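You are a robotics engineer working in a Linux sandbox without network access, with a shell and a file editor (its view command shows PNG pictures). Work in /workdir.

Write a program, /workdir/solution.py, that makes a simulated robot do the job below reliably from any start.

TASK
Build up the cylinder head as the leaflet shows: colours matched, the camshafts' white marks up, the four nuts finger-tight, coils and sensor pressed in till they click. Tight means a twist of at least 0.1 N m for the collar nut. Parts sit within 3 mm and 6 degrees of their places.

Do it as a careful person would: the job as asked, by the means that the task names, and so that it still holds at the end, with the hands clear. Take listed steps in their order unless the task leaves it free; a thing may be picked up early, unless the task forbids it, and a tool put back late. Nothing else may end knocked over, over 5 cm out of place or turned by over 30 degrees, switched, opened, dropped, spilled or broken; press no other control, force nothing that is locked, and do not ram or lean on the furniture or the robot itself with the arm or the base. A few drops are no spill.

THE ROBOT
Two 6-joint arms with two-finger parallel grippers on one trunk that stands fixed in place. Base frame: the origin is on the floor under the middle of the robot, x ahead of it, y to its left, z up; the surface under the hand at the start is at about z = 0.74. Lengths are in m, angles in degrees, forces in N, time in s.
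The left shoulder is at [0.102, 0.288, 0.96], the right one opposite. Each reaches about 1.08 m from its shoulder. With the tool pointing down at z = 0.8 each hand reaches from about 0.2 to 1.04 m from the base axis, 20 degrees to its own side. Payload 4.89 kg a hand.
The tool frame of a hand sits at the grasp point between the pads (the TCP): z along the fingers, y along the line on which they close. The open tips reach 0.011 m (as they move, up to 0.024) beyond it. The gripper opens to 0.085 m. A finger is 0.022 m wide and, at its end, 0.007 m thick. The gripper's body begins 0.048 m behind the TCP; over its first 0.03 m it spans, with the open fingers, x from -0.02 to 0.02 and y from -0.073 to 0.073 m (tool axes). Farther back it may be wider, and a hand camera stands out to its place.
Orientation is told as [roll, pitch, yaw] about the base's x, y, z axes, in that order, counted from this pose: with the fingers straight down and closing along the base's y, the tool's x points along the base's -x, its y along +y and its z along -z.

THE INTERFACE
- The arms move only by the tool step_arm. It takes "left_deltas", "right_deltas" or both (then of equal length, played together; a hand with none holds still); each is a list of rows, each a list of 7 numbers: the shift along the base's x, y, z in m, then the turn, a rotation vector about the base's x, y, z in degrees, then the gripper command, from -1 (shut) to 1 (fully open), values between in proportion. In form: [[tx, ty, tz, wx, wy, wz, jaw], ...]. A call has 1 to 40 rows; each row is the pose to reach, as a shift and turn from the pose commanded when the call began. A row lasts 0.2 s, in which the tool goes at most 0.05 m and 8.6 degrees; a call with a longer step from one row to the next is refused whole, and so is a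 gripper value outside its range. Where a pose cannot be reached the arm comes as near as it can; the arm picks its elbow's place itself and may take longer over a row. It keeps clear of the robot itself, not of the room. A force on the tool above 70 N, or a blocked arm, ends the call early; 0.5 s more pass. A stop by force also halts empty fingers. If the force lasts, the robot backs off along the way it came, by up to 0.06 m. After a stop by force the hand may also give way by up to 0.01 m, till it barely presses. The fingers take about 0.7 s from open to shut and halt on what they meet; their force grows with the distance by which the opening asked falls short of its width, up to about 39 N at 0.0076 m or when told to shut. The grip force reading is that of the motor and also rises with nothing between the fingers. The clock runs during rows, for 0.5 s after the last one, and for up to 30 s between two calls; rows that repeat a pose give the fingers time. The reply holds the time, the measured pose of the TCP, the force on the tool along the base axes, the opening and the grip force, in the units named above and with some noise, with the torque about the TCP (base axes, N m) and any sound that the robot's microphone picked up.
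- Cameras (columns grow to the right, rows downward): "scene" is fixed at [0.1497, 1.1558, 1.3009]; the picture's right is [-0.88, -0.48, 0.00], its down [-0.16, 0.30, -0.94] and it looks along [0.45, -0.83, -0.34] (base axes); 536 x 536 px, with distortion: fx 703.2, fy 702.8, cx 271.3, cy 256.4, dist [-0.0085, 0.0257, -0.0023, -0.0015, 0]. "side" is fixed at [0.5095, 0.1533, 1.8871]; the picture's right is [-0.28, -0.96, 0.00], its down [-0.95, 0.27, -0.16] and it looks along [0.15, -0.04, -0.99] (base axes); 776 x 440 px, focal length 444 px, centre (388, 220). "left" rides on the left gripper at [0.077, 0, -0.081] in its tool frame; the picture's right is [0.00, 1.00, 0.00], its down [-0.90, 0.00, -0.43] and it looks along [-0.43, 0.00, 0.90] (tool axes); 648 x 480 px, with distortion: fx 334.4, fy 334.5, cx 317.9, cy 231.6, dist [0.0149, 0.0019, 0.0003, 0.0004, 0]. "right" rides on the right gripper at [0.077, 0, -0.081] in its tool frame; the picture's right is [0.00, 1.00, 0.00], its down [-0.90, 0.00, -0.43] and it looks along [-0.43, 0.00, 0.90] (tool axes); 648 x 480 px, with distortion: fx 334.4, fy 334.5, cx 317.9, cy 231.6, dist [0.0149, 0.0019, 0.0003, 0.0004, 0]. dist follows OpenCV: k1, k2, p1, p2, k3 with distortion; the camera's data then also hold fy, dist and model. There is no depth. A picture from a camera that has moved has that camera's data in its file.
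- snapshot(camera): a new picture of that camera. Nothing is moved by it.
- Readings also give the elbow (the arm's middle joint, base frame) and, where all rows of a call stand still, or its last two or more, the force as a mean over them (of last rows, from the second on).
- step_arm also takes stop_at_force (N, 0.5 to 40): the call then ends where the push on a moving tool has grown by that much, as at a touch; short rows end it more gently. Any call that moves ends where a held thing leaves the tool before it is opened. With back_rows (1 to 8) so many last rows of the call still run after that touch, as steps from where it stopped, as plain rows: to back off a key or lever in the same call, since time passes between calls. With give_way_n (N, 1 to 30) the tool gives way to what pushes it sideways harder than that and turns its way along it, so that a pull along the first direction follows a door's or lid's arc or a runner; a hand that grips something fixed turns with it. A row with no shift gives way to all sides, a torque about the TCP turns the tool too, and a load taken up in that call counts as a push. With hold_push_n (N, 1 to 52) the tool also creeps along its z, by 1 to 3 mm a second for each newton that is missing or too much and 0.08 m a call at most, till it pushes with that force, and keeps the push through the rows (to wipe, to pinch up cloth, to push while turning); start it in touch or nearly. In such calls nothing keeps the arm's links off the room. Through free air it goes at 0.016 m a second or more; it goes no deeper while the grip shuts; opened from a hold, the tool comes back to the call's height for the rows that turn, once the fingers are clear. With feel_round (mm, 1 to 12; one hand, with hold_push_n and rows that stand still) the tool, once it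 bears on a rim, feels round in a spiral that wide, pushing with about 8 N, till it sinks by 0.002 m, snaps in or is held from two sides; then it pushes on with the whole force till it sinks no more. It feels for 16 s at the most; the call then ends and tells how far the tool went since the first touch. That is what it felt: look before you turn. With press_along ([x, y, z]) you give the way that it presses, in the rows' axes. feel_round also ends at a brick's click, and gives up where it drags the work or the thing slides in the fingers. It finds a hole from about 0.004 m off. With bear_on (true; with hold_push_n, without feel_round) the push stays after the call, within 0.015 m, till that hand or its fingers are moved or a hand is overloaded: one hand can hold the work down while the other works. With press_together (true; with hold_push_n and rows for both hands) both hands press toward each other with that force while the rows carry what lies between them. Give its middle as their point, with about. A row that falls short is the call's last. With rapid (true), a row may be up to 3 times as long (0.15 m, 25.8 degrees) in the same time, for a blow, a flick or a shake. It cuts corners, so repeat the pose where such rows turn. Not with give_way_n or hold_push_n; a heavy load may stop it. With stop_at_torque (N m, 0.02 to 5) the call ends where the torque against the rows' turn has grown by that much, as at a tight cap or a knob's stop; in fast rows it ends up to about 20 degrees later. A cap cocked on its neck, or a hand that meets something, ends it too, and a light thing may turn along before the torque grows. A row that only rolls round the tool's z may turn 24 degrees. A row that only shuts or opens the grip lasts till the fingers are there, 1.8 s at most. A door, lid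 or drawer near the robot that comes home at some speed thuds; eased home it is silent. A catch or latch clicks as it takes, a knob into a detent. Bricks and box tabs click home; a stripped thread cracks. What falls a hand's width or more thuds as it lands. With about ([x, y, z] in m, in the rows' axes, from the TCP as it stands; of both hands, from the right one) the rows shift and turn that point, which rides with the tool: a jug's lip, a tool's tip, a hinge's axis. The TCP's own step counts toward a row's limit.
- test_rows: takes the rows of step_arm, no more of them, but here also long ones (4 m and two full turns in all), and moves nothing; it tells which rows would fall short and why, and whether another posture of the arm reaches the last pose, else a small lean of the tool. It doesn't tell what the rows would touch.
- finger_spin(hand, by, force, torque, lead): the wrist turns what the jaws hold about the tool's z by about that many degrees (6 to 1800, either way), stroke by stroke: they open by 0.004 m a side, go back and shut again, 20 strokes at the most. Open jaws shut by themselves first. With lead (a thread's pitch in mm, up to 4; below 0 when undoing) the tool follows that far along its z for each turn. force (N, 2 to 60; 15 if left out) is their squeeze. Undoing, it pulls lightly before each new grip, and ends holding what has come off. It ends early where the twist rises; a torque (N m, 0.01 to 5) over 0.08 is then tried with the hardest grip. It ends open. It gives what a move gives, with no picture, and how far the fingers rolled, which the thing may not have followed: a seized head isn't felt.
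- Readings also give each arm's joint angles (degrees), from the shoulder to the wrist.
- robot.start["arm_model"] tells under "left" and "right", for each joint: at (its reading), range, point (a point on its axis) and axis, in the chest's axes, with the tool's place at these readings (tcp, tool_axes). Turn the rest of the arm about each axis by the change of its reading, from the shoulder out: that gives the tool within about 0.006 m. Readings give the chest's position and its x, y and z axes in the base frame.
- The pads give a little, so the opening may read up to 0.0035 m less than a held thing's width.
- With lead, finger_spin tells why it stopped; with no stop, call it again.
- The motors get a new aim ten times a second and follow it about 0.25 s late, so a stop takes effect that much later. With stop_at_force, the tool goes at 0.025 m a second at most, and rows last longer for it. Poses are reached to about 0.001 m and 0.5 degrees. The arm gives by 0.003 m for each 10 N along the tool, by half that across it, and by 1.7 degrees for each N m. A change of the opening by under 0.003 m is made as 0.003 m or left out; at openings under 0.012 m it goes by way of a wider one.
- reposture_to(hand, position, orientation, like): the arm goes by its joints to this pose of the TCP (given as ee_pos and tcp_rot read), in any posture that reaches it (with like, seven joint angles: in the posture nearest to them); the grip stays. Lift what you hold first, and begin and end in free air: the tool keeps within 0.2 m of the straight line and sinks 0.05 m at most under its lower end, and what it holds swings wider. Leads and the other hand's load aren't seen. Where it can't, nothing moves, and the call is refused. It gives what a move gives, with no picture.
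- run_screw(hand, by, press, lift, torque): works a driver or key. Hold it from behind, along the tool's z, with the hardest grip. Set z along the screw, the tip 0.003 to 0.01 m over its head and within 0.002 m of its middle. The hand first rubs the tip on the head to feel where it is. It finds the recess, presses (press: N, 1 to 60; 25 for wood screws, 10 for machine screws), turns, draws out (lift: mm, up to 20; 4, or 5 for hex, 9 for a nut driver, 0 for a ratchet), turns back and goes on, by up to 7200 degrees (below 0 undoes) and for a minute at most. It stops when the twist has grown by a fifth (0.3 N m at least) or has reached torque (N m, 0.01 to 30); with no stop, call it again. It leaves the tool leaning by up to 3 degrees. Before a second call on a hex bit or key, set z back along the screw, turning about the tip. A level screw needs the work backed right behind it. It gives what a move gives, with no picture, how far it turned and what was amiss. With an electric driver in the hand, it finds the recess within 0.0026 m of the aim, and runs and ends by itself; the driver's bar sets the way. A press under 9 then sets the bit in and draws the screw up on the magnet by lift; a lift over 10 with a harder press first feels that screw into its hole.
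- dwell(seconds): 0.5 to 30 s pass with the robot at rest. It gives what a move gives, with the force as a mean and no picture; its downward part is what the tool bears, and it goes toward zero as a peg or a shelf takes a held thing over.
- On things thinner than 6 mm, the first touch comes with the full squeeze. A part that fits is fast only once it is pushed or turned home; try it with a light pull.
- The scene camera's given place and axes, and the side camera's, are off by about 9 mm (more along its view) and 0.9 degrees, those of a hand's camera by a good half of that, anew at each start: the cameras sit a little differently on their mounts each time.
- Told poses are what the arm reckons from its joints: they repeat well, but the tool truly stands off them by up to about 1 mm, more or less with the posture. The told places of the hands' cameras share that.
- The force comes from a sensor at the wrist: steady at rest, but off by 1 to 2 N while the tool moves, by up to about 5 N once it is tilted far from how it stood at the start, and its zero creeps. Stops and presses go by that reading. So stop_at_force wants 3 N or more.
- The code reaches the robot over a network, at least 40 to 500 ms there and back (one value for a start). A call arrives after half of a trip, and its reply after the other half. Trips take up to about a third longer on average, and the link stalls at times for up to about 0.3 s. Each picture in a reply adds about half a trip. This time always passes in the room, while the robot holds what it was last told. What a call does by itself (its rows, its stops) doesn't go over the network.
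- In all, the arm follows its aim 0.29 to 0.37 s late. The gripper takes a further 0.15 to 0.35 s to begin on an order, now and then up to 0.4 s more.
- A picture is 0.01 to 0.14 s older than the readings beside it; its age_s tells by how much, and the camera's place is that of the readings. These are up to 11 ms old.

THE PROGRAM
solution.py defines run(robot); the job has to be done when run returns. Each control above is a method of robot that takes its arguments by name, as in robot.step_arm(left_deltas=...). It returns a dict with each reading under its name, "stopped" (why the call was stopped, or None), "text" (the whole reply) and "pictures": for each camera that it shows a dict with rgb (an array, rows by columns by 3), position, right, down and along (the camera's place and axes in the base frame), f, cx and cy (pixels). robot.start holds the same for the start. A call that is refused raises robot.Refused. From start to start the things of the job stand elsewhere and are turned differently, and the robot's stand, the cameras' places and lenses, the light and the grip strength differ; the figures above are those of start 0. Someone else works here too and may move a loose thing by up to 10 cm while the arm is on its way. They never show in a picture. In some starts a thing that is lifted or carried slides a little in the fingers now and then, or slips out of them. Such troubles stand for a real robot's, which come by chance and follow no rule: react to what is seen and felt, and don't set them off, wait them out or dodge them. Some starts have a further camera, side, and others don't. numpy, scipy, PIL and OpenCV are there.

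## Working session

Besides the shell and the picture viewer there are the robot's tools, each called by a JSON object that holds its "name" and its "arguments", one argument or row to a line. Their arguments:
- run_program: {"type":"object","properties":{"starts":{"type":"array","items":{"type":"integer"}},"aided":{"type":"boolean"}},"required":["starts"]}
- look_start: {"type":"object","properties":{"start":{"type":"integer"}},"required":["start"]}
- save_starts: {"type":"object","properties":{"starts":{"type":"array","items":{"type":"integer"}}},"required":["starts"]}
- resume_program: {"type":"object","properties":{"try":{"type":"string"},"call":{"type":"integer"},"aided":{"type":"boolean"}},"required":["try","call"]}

Start 0 reads:
time_s: 0.0
left_ee_pos: [0.5505, 0.4354, 1.125]
left_tcp_rot: [0.1, -0.1, 0.1]
left_force: [0.0, 0.0, 0.0]
left_ft_torque: [0.0, 0.0, 0.0]
left_grip_width: 0.0853
left_finger_force: 0.2
left_joint angles: [-17.7, -2.7, 0.0, 95.3, 92.7, 90.0, -17.5]
left_elbow: [0.0432, 0.407, 1.385]
right_ee_pos: [0.5341, -0.1679, 1.1183]
right_tcp_rot: [0.1, 0.0, 0.0]
right_force: [0.0, 0.0, 0.0]
right_ft_torque: [0.0, 0.0, 0.0]
right_grip_width: 0.0853
right_finger_force: 0.1
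right_joint angles: [13.6, 3.9, 0.0, 89.6, 93.5, 89.9, 13.5]
right_elbow: [0.0859, -0.4062, 1.384]
chest position: [-0.0003, -0.0, 0.96]
chest axes: [[1.0, -0.0002, 0.0], [0.0002, 1.0, 0.0], [0.0, 0.0, 1.0]]
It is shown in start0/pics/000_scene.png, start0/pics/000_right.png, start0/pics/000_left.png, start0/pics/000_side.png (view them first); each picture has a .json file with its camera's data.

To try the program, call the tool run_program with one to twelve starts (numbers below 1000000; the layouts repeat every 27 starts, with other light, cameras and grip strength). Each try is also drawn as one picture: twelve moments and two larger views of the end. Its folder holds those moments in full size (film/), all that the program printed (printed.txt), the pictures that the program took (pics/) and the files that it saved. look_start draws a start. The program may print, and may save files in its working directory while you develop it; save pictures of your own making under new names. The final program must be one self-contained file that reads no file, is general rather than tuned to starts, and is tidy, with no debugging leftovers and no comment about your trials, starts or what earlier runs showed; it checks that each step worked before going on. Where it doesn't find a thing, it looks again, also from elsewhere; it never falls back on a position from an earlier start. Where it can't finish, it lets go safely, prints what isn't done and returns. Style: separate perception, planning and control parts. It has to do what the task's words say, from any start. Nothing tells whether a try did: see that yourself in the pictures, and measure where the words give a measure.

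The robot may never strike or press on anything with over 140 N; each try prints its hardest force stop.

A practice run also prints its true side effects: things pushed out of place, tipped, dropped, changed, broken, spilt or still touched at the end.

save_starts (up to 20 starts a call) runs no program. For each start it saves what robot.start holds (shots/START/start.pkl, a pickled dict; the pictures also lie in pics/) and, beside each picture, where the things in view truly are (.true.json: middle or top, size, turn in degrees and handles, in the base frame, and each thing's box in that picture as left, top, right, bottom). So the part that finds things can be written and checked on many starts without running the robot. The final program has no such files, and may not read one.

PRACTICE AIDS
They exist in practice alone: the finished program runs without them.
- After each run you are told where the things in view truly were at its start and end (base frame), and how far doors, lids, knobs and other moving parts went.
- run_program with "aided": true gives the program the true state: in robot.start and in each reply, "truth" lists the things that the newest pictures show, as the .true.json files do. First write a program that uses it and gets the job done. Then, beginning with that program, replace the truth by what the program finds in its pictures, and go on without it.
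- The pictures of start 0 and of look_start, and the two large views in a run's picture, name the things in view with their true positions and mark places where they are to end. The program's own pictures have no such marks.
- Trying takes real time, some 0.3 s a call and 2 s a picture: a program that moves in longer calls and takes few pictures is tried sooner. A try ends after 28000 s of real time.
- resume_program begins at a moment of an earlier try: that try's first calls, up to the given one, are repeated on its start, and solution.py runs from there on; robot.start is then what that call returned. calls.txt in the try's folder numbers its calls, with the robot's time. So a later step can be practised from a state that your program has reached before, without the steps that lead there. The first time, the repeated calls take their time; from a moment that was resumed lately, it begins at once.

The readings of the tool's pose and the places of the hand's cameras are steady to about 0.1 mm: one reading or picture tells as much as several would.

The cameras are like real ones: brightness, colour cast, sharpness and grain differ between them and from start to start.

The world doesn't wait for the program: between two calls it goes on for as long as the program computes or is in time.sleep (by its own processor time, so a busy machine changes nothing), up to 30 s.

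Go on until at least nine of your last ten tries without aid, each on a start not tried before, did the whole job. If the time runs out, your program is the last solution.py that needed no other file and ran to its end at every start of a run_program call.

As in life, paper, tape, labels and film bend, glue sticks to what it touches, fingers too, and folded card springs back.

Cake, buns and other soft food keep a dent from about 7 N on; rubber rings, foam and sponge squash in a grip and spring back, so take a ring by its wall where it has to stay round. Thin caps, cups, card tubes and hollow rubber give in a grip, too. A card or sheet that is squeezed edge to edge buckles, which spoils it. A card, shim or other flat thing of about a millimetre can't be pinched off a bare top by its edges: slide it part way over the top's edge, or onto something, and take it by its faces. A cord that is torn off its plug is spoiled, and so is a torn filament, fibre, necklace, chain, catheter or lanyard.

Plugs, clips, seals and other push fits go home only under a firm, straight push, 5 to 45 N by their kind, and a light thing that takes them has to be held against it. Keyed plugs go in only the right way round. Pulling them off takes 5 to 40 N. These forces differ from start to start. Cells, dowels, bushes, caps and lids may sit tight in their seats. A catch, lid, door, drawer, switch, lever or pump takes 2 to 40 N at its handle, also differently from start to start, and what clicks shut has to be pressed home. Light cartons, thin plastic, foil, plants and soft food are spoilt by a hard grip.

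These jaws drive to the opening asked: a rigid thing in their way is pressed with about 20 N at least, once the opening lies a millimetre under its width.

```bash
cd /workdir; ls -laR . | head -60; cat start0/pics/*.json; nproc; free -g; python3 -V
```

```text
.:
total 16
drwxr-xr-x  4 agent agent 4096 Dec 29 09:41 .
drwxr-xr-x 22 root  root  4096 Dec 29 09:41 ..
drwxr-xr-x  2 agent agent 4096 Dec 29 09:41 pics
drwxr-xr-x  3 agent agent 4096 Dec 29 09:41 start0

./pics:
total 8
drwxr-xr-x 2 agent agent 4096 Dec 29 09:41 .
drwxr-xr-x 4 agent agent 4096 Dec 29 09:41 ..

./start0:
total 12
drwxr-xr-x 3 agent agent 4096 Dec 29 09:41 .
drwxr-xr-x 4 agent agent 4096 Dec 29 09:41 ..
drwxr-xr-x 2 agent agent 4096 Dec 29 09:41 pics

./start0/pics:
total 1844
drwxr-xr-x 2 agent agent   4096 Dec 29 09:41 .
drwxr-xr-x 3 agent agent   4096 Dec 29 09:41 ..
-rw-r--r-- 1 agent agent    272 Jan  1  1970 000_left.json
-rw-r--r-- 1 agent agent 369591 Jan  1  1970 000_left.png
-rw-r--r-- 1 agent agent    271 Jan  1  1970 000_right.json
-rw-r--r-- 1 agent agent 482450 Jan  1  1970 000_right.png
-rw-r--r-- 1 agent agent    279 Jan  1  1970 000_scene.json
-rw-r--r-- 1 agent agent 442319 Jan  1  1970 000_scene.png
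-rw-r--r-- 1 agent agent    198 Jan  1  1970 000_side.json
-rw-r--r-- 1 agent agent 562020 Jan  1  1970 000_side.png
{"position": [0.4731, 0.4358, 1.2066], "right": [-0.0029, 1.0, 0.0022], "down": [0.9012, 0.0016, 0.4334], "along": [0.4334, 0.0032, -0.9012], "f": 334.4, "cx": 317.9, "cy": 231.6, "fy": 334.5, "dist": [0.0149, 0.0019, 0.0003, 0.0004, 0], "model": "radial", "age_s": 0.027}{"position": [0.4578, -0.1681, 1.2001], "right": [-0.0011, 1.0, 0.0019], "down": [0.902, 0.0002, 0.4318], "along": [0.4318, 0.0022, -0.902], "f": 334.4, "cx": 317.9, "cy": 231.6, "fy": 334.5, "dist": [0.0149, 0.0019, 0.0003, 0.0004, 0], "model": "radial", "age_s": 0.028}{"position": [0.1497, 1.1558, 1.3009], "right": [-0.8789, -0.4771, 0.0], "down": [-0.1633, 0.3009, -0.9396], "along": [0.4482, -0.8258, -0.3423], "f": 703.2, "cx": 271.3, "cy": 256.4, "fy": 702.8, "dist": [-0.0085, 0.0257, -0.0023, -0.0015, 0], "model": "radial", "age_s": 0.086}{"position": [0.5095, 0.1533, 1.8871], "right": [-0.2774, -0.9608, 0.0], "down": [-0.9488, 0.2739, -0.1572], "along": [0.151, -0.0436, -0.9876], "f": 444.2, "cx": 388.0, "cy": 220.0, "age_s": 0.116}2
               total        used        free      shared  buff/cache   available
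Mem:               3           0           3           0           0           3
Swap:              0           0           0
Python 3.13.15
```

View /workdir/start0/pics/000_scene.png

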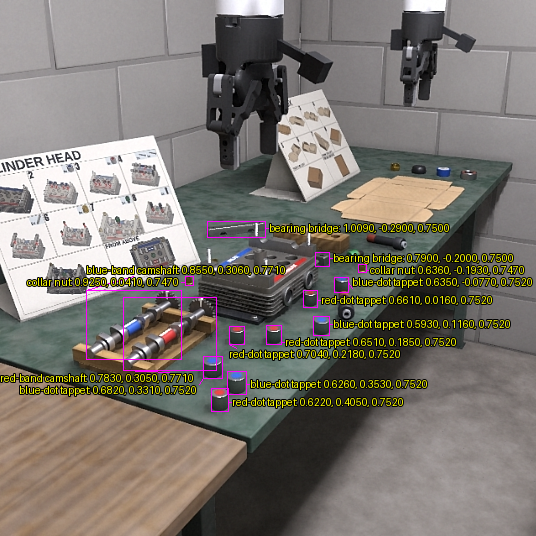

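View /workdir/start0/pics/000_right.png

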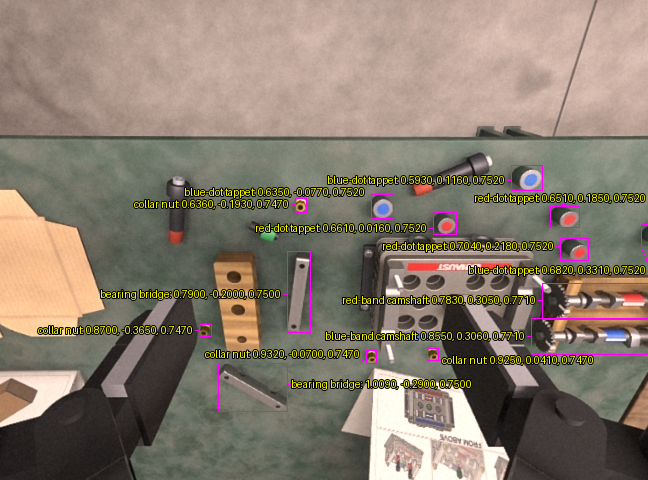

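View /workdir/start0/pics/000_left.png

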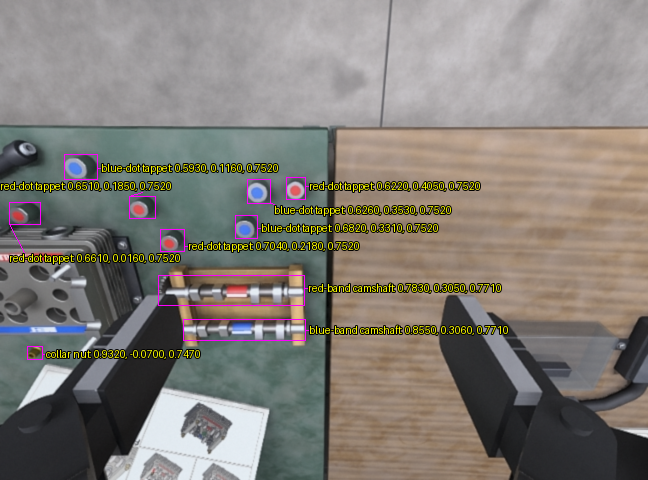

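View /workdir/start0/pics/000_side.png

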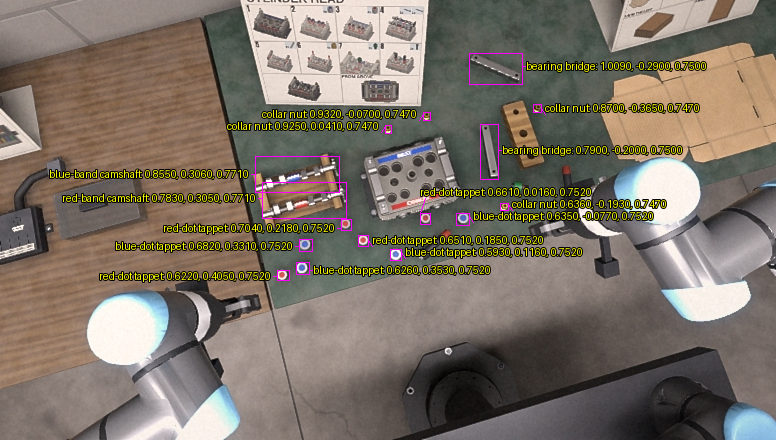

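{"name": "save_starts", "arguments": {
  "starts": [0,1,2,3,4,5,6,7,8,9,10,11,12,13]
}}

```text
shots/0: start.pkl, pics/000_scene.true.json, pics/000_right.true.json, pics/000_left.true.json, pics/000_side.true.json
shots/1: start.pkl, pics/000_scene.true.json, pics/000_right.true.json, pics/000_left.true.json, pics/000_side.true.json
shots/2: start.pkl, pics/000_scene.true.json, pics/000_right.true.json, pics/000_left.true.json, pics/000_side.true.json
shots/3: start.pkl, pics/000_scene.true.json, pics/000_right.true.json, pics/000_left.true.json, pics/000_side.true.json
shots/4: start.pkl, pics/000_scene.true.json, pics/000_right.true.json, pics/000_left.true.json, pics/000_side.true.json
shots/5: start.pkl, pics/000_scene.true.json, pics/000_right.true.json, pics/000_left.true.json, pics/000_side.true.json
shots/6: start.pkl, pics/000_scene.true.json, pics/000_right.true.json, pics/000_left.true.json, pics/000_side.true.json
shots/7: start.pkl, pics/000_scene.true.json, pics/000_right.true.json, pics/000_left.true.json, pics/000_side.true.json
shots/8: start.pkl, pics/000_scene.true.json, pics/000_right.true.json, pics/000_left.true.json, pics/000_side.true.json
shots/9: start.pkl, pics/000_scene.true.json, pics/000_right.true.json, pics/000_left.true.json, pics/000_side.true.json
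shots/10: start.pkl, pics/000_scene.true.json, pics/000_right.true.json, pics/000_left.true.json, pics/000_side.true.json
shots/11: start.pkl, pics/000_scene.true.json, pics/000_right.true.json, pics/000_left.true.json, pics/000_side.true.json
shots/12: start.pkl, pics/000_scene.true.json, pics/000_right.true.json, pics/000_left.true.json, pics/000_side.true.json
shots/13: start.pkl, pics/000_scene.true.json, pics/000_right.true.json, pics/000_left.true.json, pics/000_side.true.json
```

```bash
cd /workdir; ls -la shots/0 shots/0/pics; cat shots/0/pics/000_side.true.json; echo; python3 -c "
import pickle
s=pickle.load(open('shots/0/start.pkl','rb'))
for k,v in s.items():
    if k=='pictures':
        for c,p in v.items(): print(c,{a:(b if a!='rgb' else b.shape) for a,b in p.items()})
    else: print(k,':',v)
"; pip list 2>/dev/null
```

```text
shots/0:
total 3684
drwxr-xr-x  3 agent agent    4096 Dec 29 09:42 .
drwxr-xr-x 16 agent agent    4096 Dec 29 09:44 ..
drwxr-xr-x  2 agent agent    4096 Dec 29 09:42 pics
-rw-r--r--  1 agent agent 3757767 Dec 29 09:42 start.pkl

shots/0/pics:
total 1840
drwxr-xr-x 2 agent agent   4096 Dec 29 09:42 .
drwxr-xr-x 3 agent agent   4096 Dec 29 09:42 ..
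-rw-r--r-- 1 agent agent    272 Jan  1  1970 000_left.json
-rw-r--r-- 1 agent agent 361844 Jan  1  1970 000_left.png
-rw-r--r-- 1 agent agent   2634 Jan  1  1970 000_left.true.json
-rw-r--r-- 1 agent agent    271 Jan  1  1970 000_right.json
-rw-r--r-- 1 agent agent 483847 Jan  1  1970 000_right.png
-rw-r--r-- 1 agent agent   2757 Jan  1  1970 000_right.true.json
-rw-r--r-- 1 agent agent    279 Jan  1  1970 000_scene.json
-rw-r--r-- 1 agent agent 431275 Jan  1  1970 000_scene.png
-rw-r--r-- 1 agent agent   2756 Jan  1  1970 000_scene.true.json
-rw-r--r-- 1 agent agent    198 Jan  1  1970 000_side.json
-rw-r--r-- 1 agent agent 556988 Jan  1  1970 000_side.png
-rw-r--r-- 1 agent agent   2813 Jan  1  1970 000_side.true.json
{"time_s": 0.0, "things": [{"name": "red-dot tappet", "centre": [0.651, 0.185, 0.752], "size": [0.025, 0.025, 0.024], "yaw": 75.0, "tilt": 0, "foot_top_z": [0.74, 0.764], "box": [358, 235, 368, 246]}, {"name": "red-dot tappet", "centre": [0.661, 0.016, 0.752], "size": [0.025, 0.025, 0.024], "yaw": 11.0, "tilt": 0, "foot_top_z": [0.74, 0.764], "box": [420, 213, 430, 224]}, {"name": "red-dot tappet", "centre": [0.622, 0.405, 0.752], "size": [0.025, 0.025, 0.024], "yaw": 56.0, "tilt": 0, "foot_top_z": [0.74, 0.764], "box": [277, 270, 289, 280]}, {"name": "red-dot tappet", "centre": [0.704, 0.218, 0.752], "size": [0.025, 0.025, 0.024], "yaw": -57.0, "tilt": 0, "foot_top_z": [0.74, 0.764], "box": [341, 219, 351, 230]}, {"name": "red-band camshaft", "centre": [0.783, 0.305, 0.771], "size": [0.218, 0.053, 0.053], "yaw": -89.0, "tilt": 0, "foot_top_z": [0.745, 0.798], "box": [262, 182, 346, 218]}, {"name": "blue-dot tappet", "centre": [0.682, 0.331, 0.752], "size": [0.028, 0.028, 0.024], "yaw": 171.0, "tilt": 0, "foot_top_z": [0.74, 0.764], "box": [299, 239, 312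, 251]}, {"name": "blue-dot tappet", "centre": [0.593, 0.116, 0.752], "size": [0.028, 0.028, 0.024], "yaw": -51.0, "tilt": 0, "foot_top_z": [0.74, 0.764], "box": [390, 249, 401, 260]}, {"name": "blue-dot tappet", "centre": [0.635, -0.077, 0.752], "size": [0.028, 0.028, 0.024], "yaw": -2.0, "tilt": 0, "foot_top_z": [0.74, 0.764], "box": [456, 213, 469, 225]}, {"name": "blue-dot tappet", "centre": [0.626, 0.353, 0.752], "size": [0.028, 0.028, 0.024], "yaw": -116.0, "tilt": 0, "foot_top_z": [0.74, 0.764], "box": [296, 262, 309, 274]}, {"name": "blue-band camshaft", "centre": [0.855, 0.306, 0.771], "size": [0.218, 0.053, 0.053], "yaw": -89.0, "tilt": 0, "foot_top_z": [0.745, 0.798], "box": [255, 156, 339, 192]}, {"name": "bearing bridge", "centre": [0.79, -0.2, 0.75], "size": [0.02, 0.146, 0.02], "yaw": -98.0, "tilt": 0, "foot_top_z": [0.74, 0.76], "box": [480, 124, 498, 179]}, {"name": "bearing bridge", "centre": [1.009, -0.29, 0.75], "size": [0.02, 0.146, 0.02], "yaw": 139.0, "tilt": 0, "foot_top_z": [0.74, 0.76], "box": [469, 53, 522, 84]}, {"name": "collar nut", "centre": [0.636, -0.193, 0.747], "size": [0.017, 0.017, 0.014], "yaw": -139.0, "tilt": 0, "foot_top_z": [0.74, 0.754], "box": [500, 203, 508, 210]}, {"name": "collar nut", "centre": [0.925, 0.041, 0.747], "size": [0.017, 0.017, 0.014], "yaw": -25.0, "tilt": 0, "foot_top_z": [0.74, 0.754], "box": [385, 125, 391, 133]}, {"name": "collar nut", "centre": [0.932, -0.07, 0.747], "size": [0.017, 0.017, 0.014], "yaw": -103.0, "tilt": 0, "foot_top_z": [0.74, 0.754], "box": [423, 112, 430, 120]}, {"name": "collar nut", "centre": [0.87, -0.365, 0.747], "size": [0.017, 0.017, 0.014], "yaw": -38.0, "tilt": 0, "foot_top_z": [0.74, 0.754], "box": [533, 104, 541, 112]}]}
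stopped : None
text : time_s: 0.0
left_ee_pos: [0.5505, 0.4354, 1.125]
left_tcp_rot: [0.1, -0.1, 0.1]
left_force: [0.0, 0.0, 0.0]
left_ft_torque: [0.0, 0.0, 0.0]
left_grip_width: 0.0853
left_finger_force: 0.2
left_joint angles: [-17.7, -2.7, 0.0, 95.3, 92.7, 90.0, -17.5]
left_elbow: [0.0432, 0.407, 1.385]
right_ee_pos: [0.5341, -0.1679, 1.1183]
right_tcp_rot: [0.1, 0.0, 0.0]
right_force: [0.0, 0.0, 0.0]
right_ft_torque: [0.0, 0.0, 0.0]
right_grip_width: 0.0853
right_finger_force: 0.1
right_joint angles: [13.6, 3.9, 0.0, 89.6, 93.5, 89.9, 13.5]
right_elbow: [0.0859, -0.4062, 1.384]
chest position: [-0.0003, -0.0, 0.96]
chest axes: [[1.0, -0.0002, 0.0], [0.0002, 1.0, 0.0], [0.0, 0.0, 1.0]]
time_s : 0.0
left_ee_pos : [0.5505, 0.4354, 1.125]
left_tcp_rot : [0.1, -0.1, 0.1]
left_force : [0.0, 0.0, 0.0]
left_ft_torque : [0.0, 0.0, 0.0]
left_grip_width : 0.0853
left_finger_force : 0.2
left_joint angles : [-17.7, -2.7, 0.0, 95.3, 92.7, 90.0, -17.5]
left_elbow : [0.0432, 0.407, 1.385]
right_ee_pos : [0.5341, -0.1679, 1.1183]
right_tcp_rot : [0.1, 0.0, 0.0]
right_force : [0.0, 0.0, 0.0]
right_ft_torque : [0.0, 0.0, 0.0]
right_grip_width : 0.0853
right_finger_force : 0.1
right_joint angles : [13.6, 3.9, 0.0, 89.6, 93.5, 89.9, 13.5]
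right_elbow : [0.0859, -0.4062, 1.384]
chest position : [-0.0003, -0.0, 0.96]
chest axes : [[1.0, -0.0002, 0.0], [0.0002, 1.0, 0.0], [0.0, 0.0, 1.0]]
scene {'position': array([0.1497, 1.1558, 1.3009]), 'right': array([-0.8789, -0.4771,  0.    ]), 'down': array([-0.1633,  0.3009, -0.9396]), 'along': array([ 0.4482, -0.8258, -0.3423]), 'f': 703.2, 'cx': 271.3, 'cy': 256.4, 'fy': 702.8, 'dist': array([-0.0085,  0.0257, -0.0023, -0.0015,  0.    ]), 'model': 'radial', 'age_s': 0.086, 'rgb': (536, 536, 3)}
right {'position': array([ 0.4578, -0.1681,  1.2001]), 'right': array([-0.0011,  1.    ,  0.0019]), 'down': array([9.020e-01, 2.000e-04, 4.318e-01]), 'along': array([ 0.4318,  0.0022, -0.902 ]), 'f': 334.4, 'cx': 317.9, 'cy': 231.6, 'fy': 334.5, 'dist': array([0.0149, 0.0019, 0.0003, 0.0004, 0.    ]), 'model': 'radial', 'age_s': 0.028, 'rgb': (480, 648, 3)}
left {'position': array([0.4731, 0.4358, 1.2066]), 'right': array([-0.0029,  1.    ,  0.0022]), 'down': array([0.9012, 0.0016, 0.4334]), 'along': array([ 0.4334,  0.0032, -0.9012]), 'f': 334.4, 'cx': 317.9, 'cy': 231.6, 'fy': 334.5, 'dist': array([0.0149, 0.0019, 0.0003, 0.0004, 0.    ]), 'model': 'radial', 'age_s': 0.027, 'rgb': (480, 648, 3)}
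side {'position': array([0.5095, 0.1533, 1.8871]), 'right': array([-0.2774, -0.9608,  0.    ]), 'down': array([-0.9488,  0.2739, -0.1572]), 'along': array([ 0.151 , -0.0436, -0.9876]), 'f': 444.2, 'cx': 388.0, 'cy': 220.0, 'age_s': 0.116, 'rgb': (440, 776, 3)}
arm_model : {'left': {'at': [-17.65, -2.73, 0.0, 95.31, 92.71, 90.05, -17.53], 'range': [[-170.0, 170.0], [-95.0, 112.0], [0.0, 0.0], [2.0, 164.0], [-66.0, 273.0], [-170.0, 170.0], [-175.0, 175.0]], 'point': [[0.06, 0.42, 0.0], [0.1018, 0.2885, 0.0], [0.1018, 0.2885, 0.0], [0.0429, 0.4072, 0.4245], [0.416, 0.5259, 0.4069], [0.4545, 0.4049, 0.4069], [0.55, 0.4354, 0.3071]], 'axis': [[0.0, 0.0, -1.0], [-0.3032, 0.9529, 0.0], [0.0, 0.0, 0.0], [-0.3032, 0.9529, 0.0], [0.3032, -0.9529, 0.0], [0.9529, 0.3032, 0.0022], [-0.0018, -0.0015, 1.0]], 'slides': [False, False, False, False, False, False, False], 'tcp': [0.5503, 0.4356, 0.165], 'tool_axes': [[-1.0, -0.0022, -0.0018], [-0.0022, 1.0, 0.0015], [0.0018, 0.0015, -1.0]]}, 'right': {'at': [13.56, 3.88, 0.0, 89.62, 93.53, 89.94, 13.53], 'range': [[-170.0, 170.0], [-95.0, 112.0], [0.0, 0.0], [2.0, 164.0], [-66.0, 273.0], [-170.0, 170.0], [-175.0, 175.0]], 'point': [[0.06, -0.42, 0.0], [0.0277, -0.2858, 0.0], [0.0277, -0.2858, 0.0], [0.0863, -0.4065, 0.424], [0.4667, -0.3147, 0.4001], [0.4369, -0.1913, 0.4001], [0.5341, -0.1677, 0.3002]], 'axis': [[0.0, 0.0, 1.0], [-0.2344, 0.9721, 0.0], [0.0, 0.0, 0.0], [-0.2344, 0.9721, 0.0], [0.2344, -0.9721, 0.0], [-0.9721, -0.2344, -0.0005], [0.0003, 0.0012, -1.0]], 'slides': [False, False, False, False, False, False, False], 'tcp': [0.5342, -0.1675, 0.1581], 'tool_axes': [[-1.0, -0.0005, -0.0003], [-0.0005, 1.0, 0.0012], [0.0003, 0.0012, -1.0]]}}
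```

View /workdir/pics/m1.png

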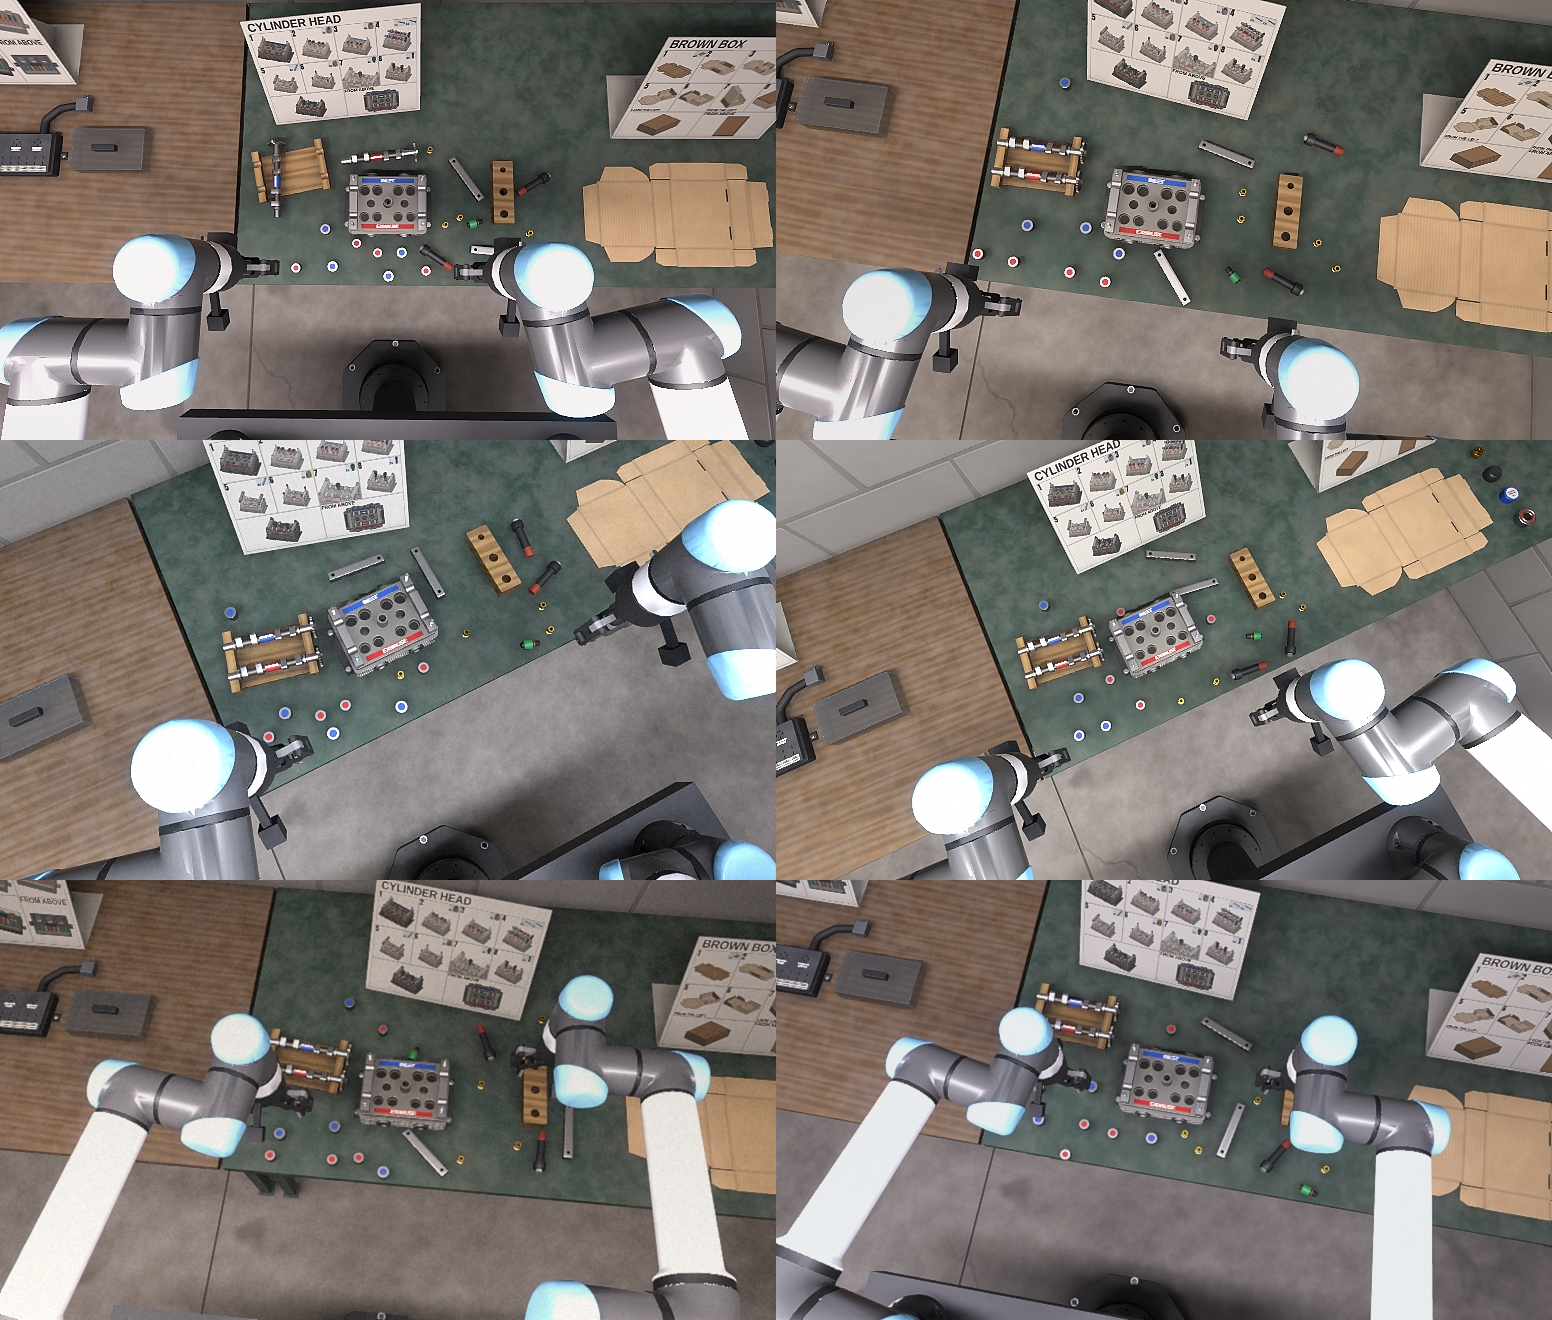

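View /workdir/pics/m2.png

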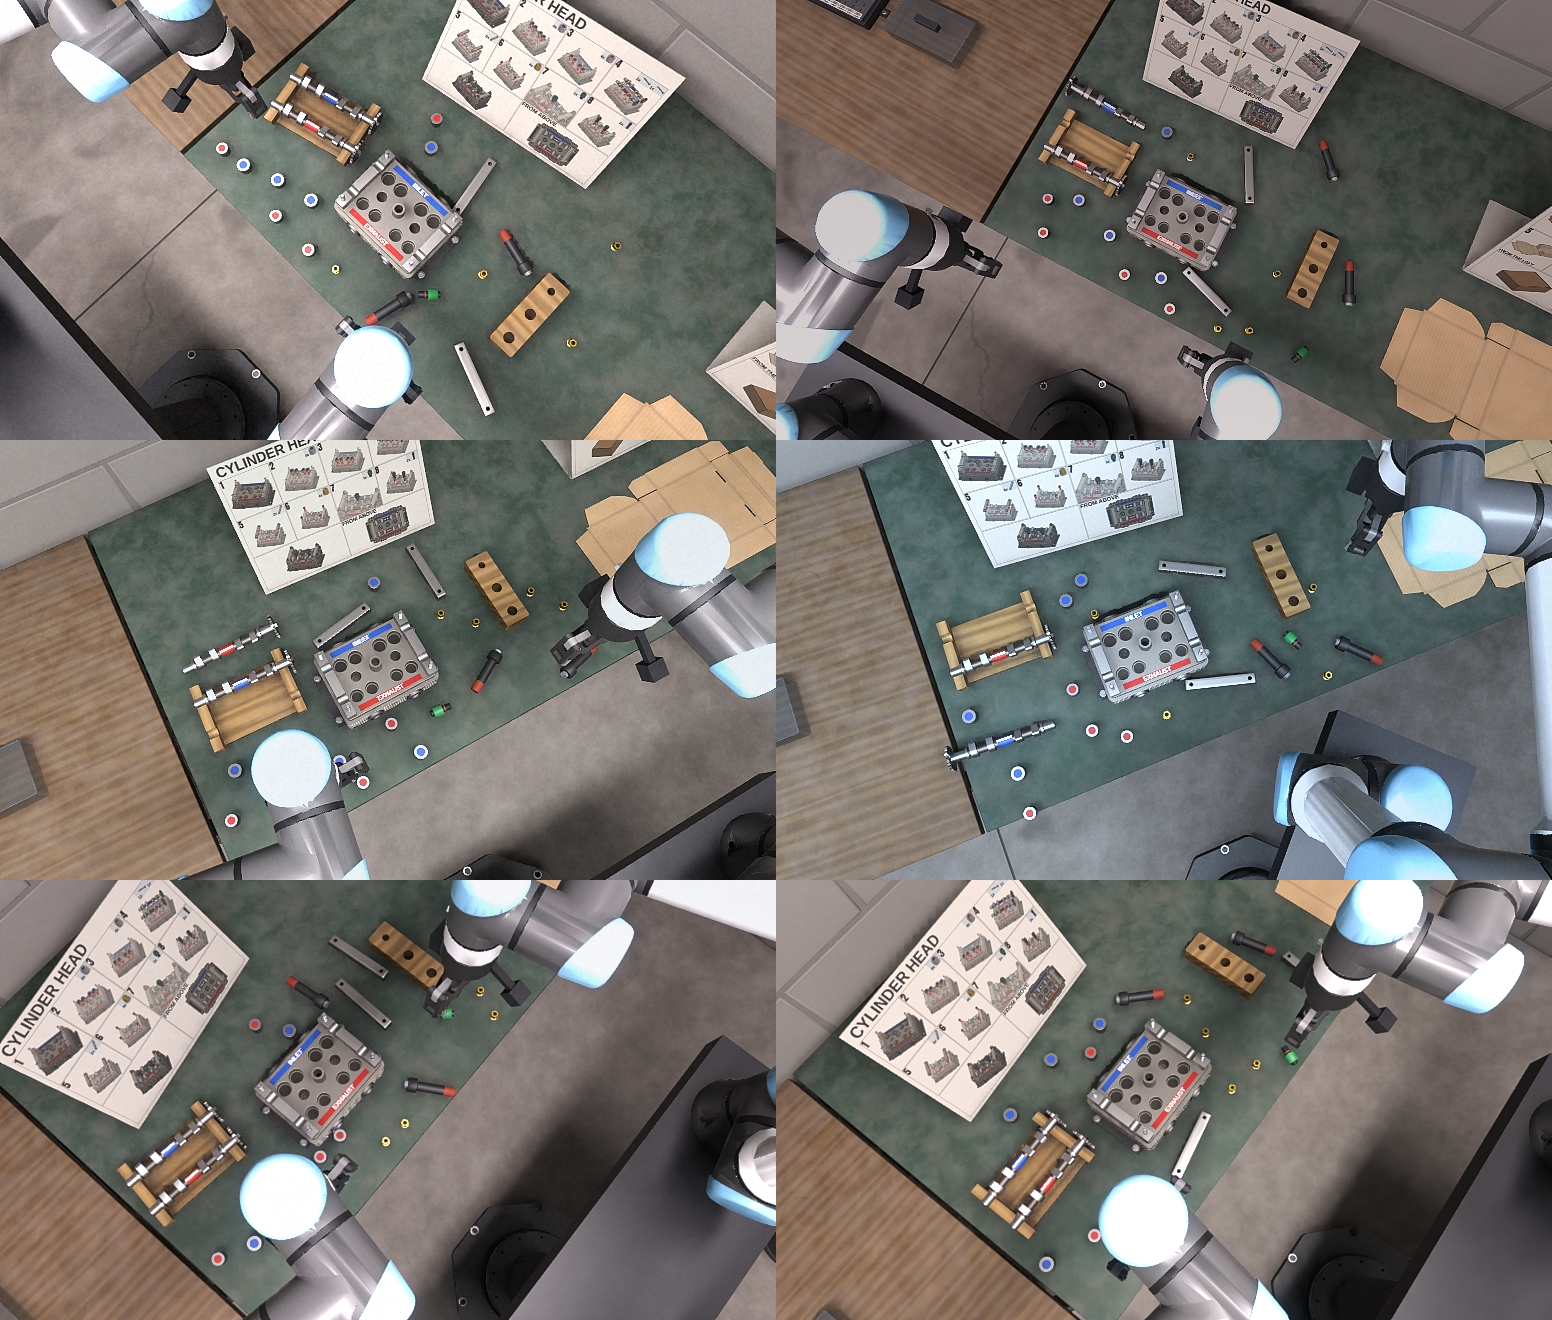

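{"name": "save_starts", "arguments": {
  "starts": [14,15,16,17,18,19,20,21,22,23,24,25,26,27,28]
}}

```text
shots/14: start.pkl, pics/000_scene.true.json, pics/000_right.true.json, pics/000_left.true.json, pics/000_side.true.json
shots/15: start.pkl, pics/000_scene.true.json, pics/000_right.true.json, pics/000_left.true.json, pics/000_side.true.json
shots/16: start.pkl, pics/000_scene.true.json, pics/000_right.true.json, pics/000_left.true.json, pics/000_side.true.json
shots/17: start.pkl, pics/000_scene.true.json, pics/000_right.true.json, pics/000_left.true.json, pics/000_side.true.json
shots/18: start.pkl, pics/000_scene.true.json, pics/000_right.true.json, pics/000_left.true.json, pics/000_side.true.json
shots/19: start.pkl, pics/000_scene.true.json, pics/000_right.true.json, pics/000_left.true.json, pics/000_side.true.json
shots/20: start.pkl, pics/000_scene.true.json, pics/000_right.true.json, pics/000_left.true.json, pics/000_side.true.json
shots/21: start.pkl, pics/000_scene.true.json, pics/000_right.true.json, pics/000_left.true.json, pics/000_side.true.json
shots/22: start.pkl, pics/000_scene.true.json, pics/000_right.true.json, pics/000_left.true.json, pics/000_side.true.json
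shots/23: start.pkl, pics/000_scene.true.json, pics/000_right.true.json, pics/000_left.true.json, pics/000_side.true.json
shots/24: start.pkl, pics/000_scene.true.json, pics/000_right.true.json, pics/000_left.true.json, pics/000_side.true.json
shots/25: start.pkl, pics/000_scene.true.json, pics/000_right.true.json, pics/000_left.true.json, pics/000_side.true.json
shots/26: start.pkl, pics/000_scene.true.json, pics/000_right.true.json, pics/000_left.true.json, pics/000_side.true.json
shots/27: start.pkl, pics/000_scene.true.json, pics/000_right.true.json, pics/000_left.true.json, pics/000_side.true.json
shots/28: start.pkl, pics/000_scene.true.json, pics/000_right.true.json, pics/000_left.true.json, pics/000_side.true.json
```

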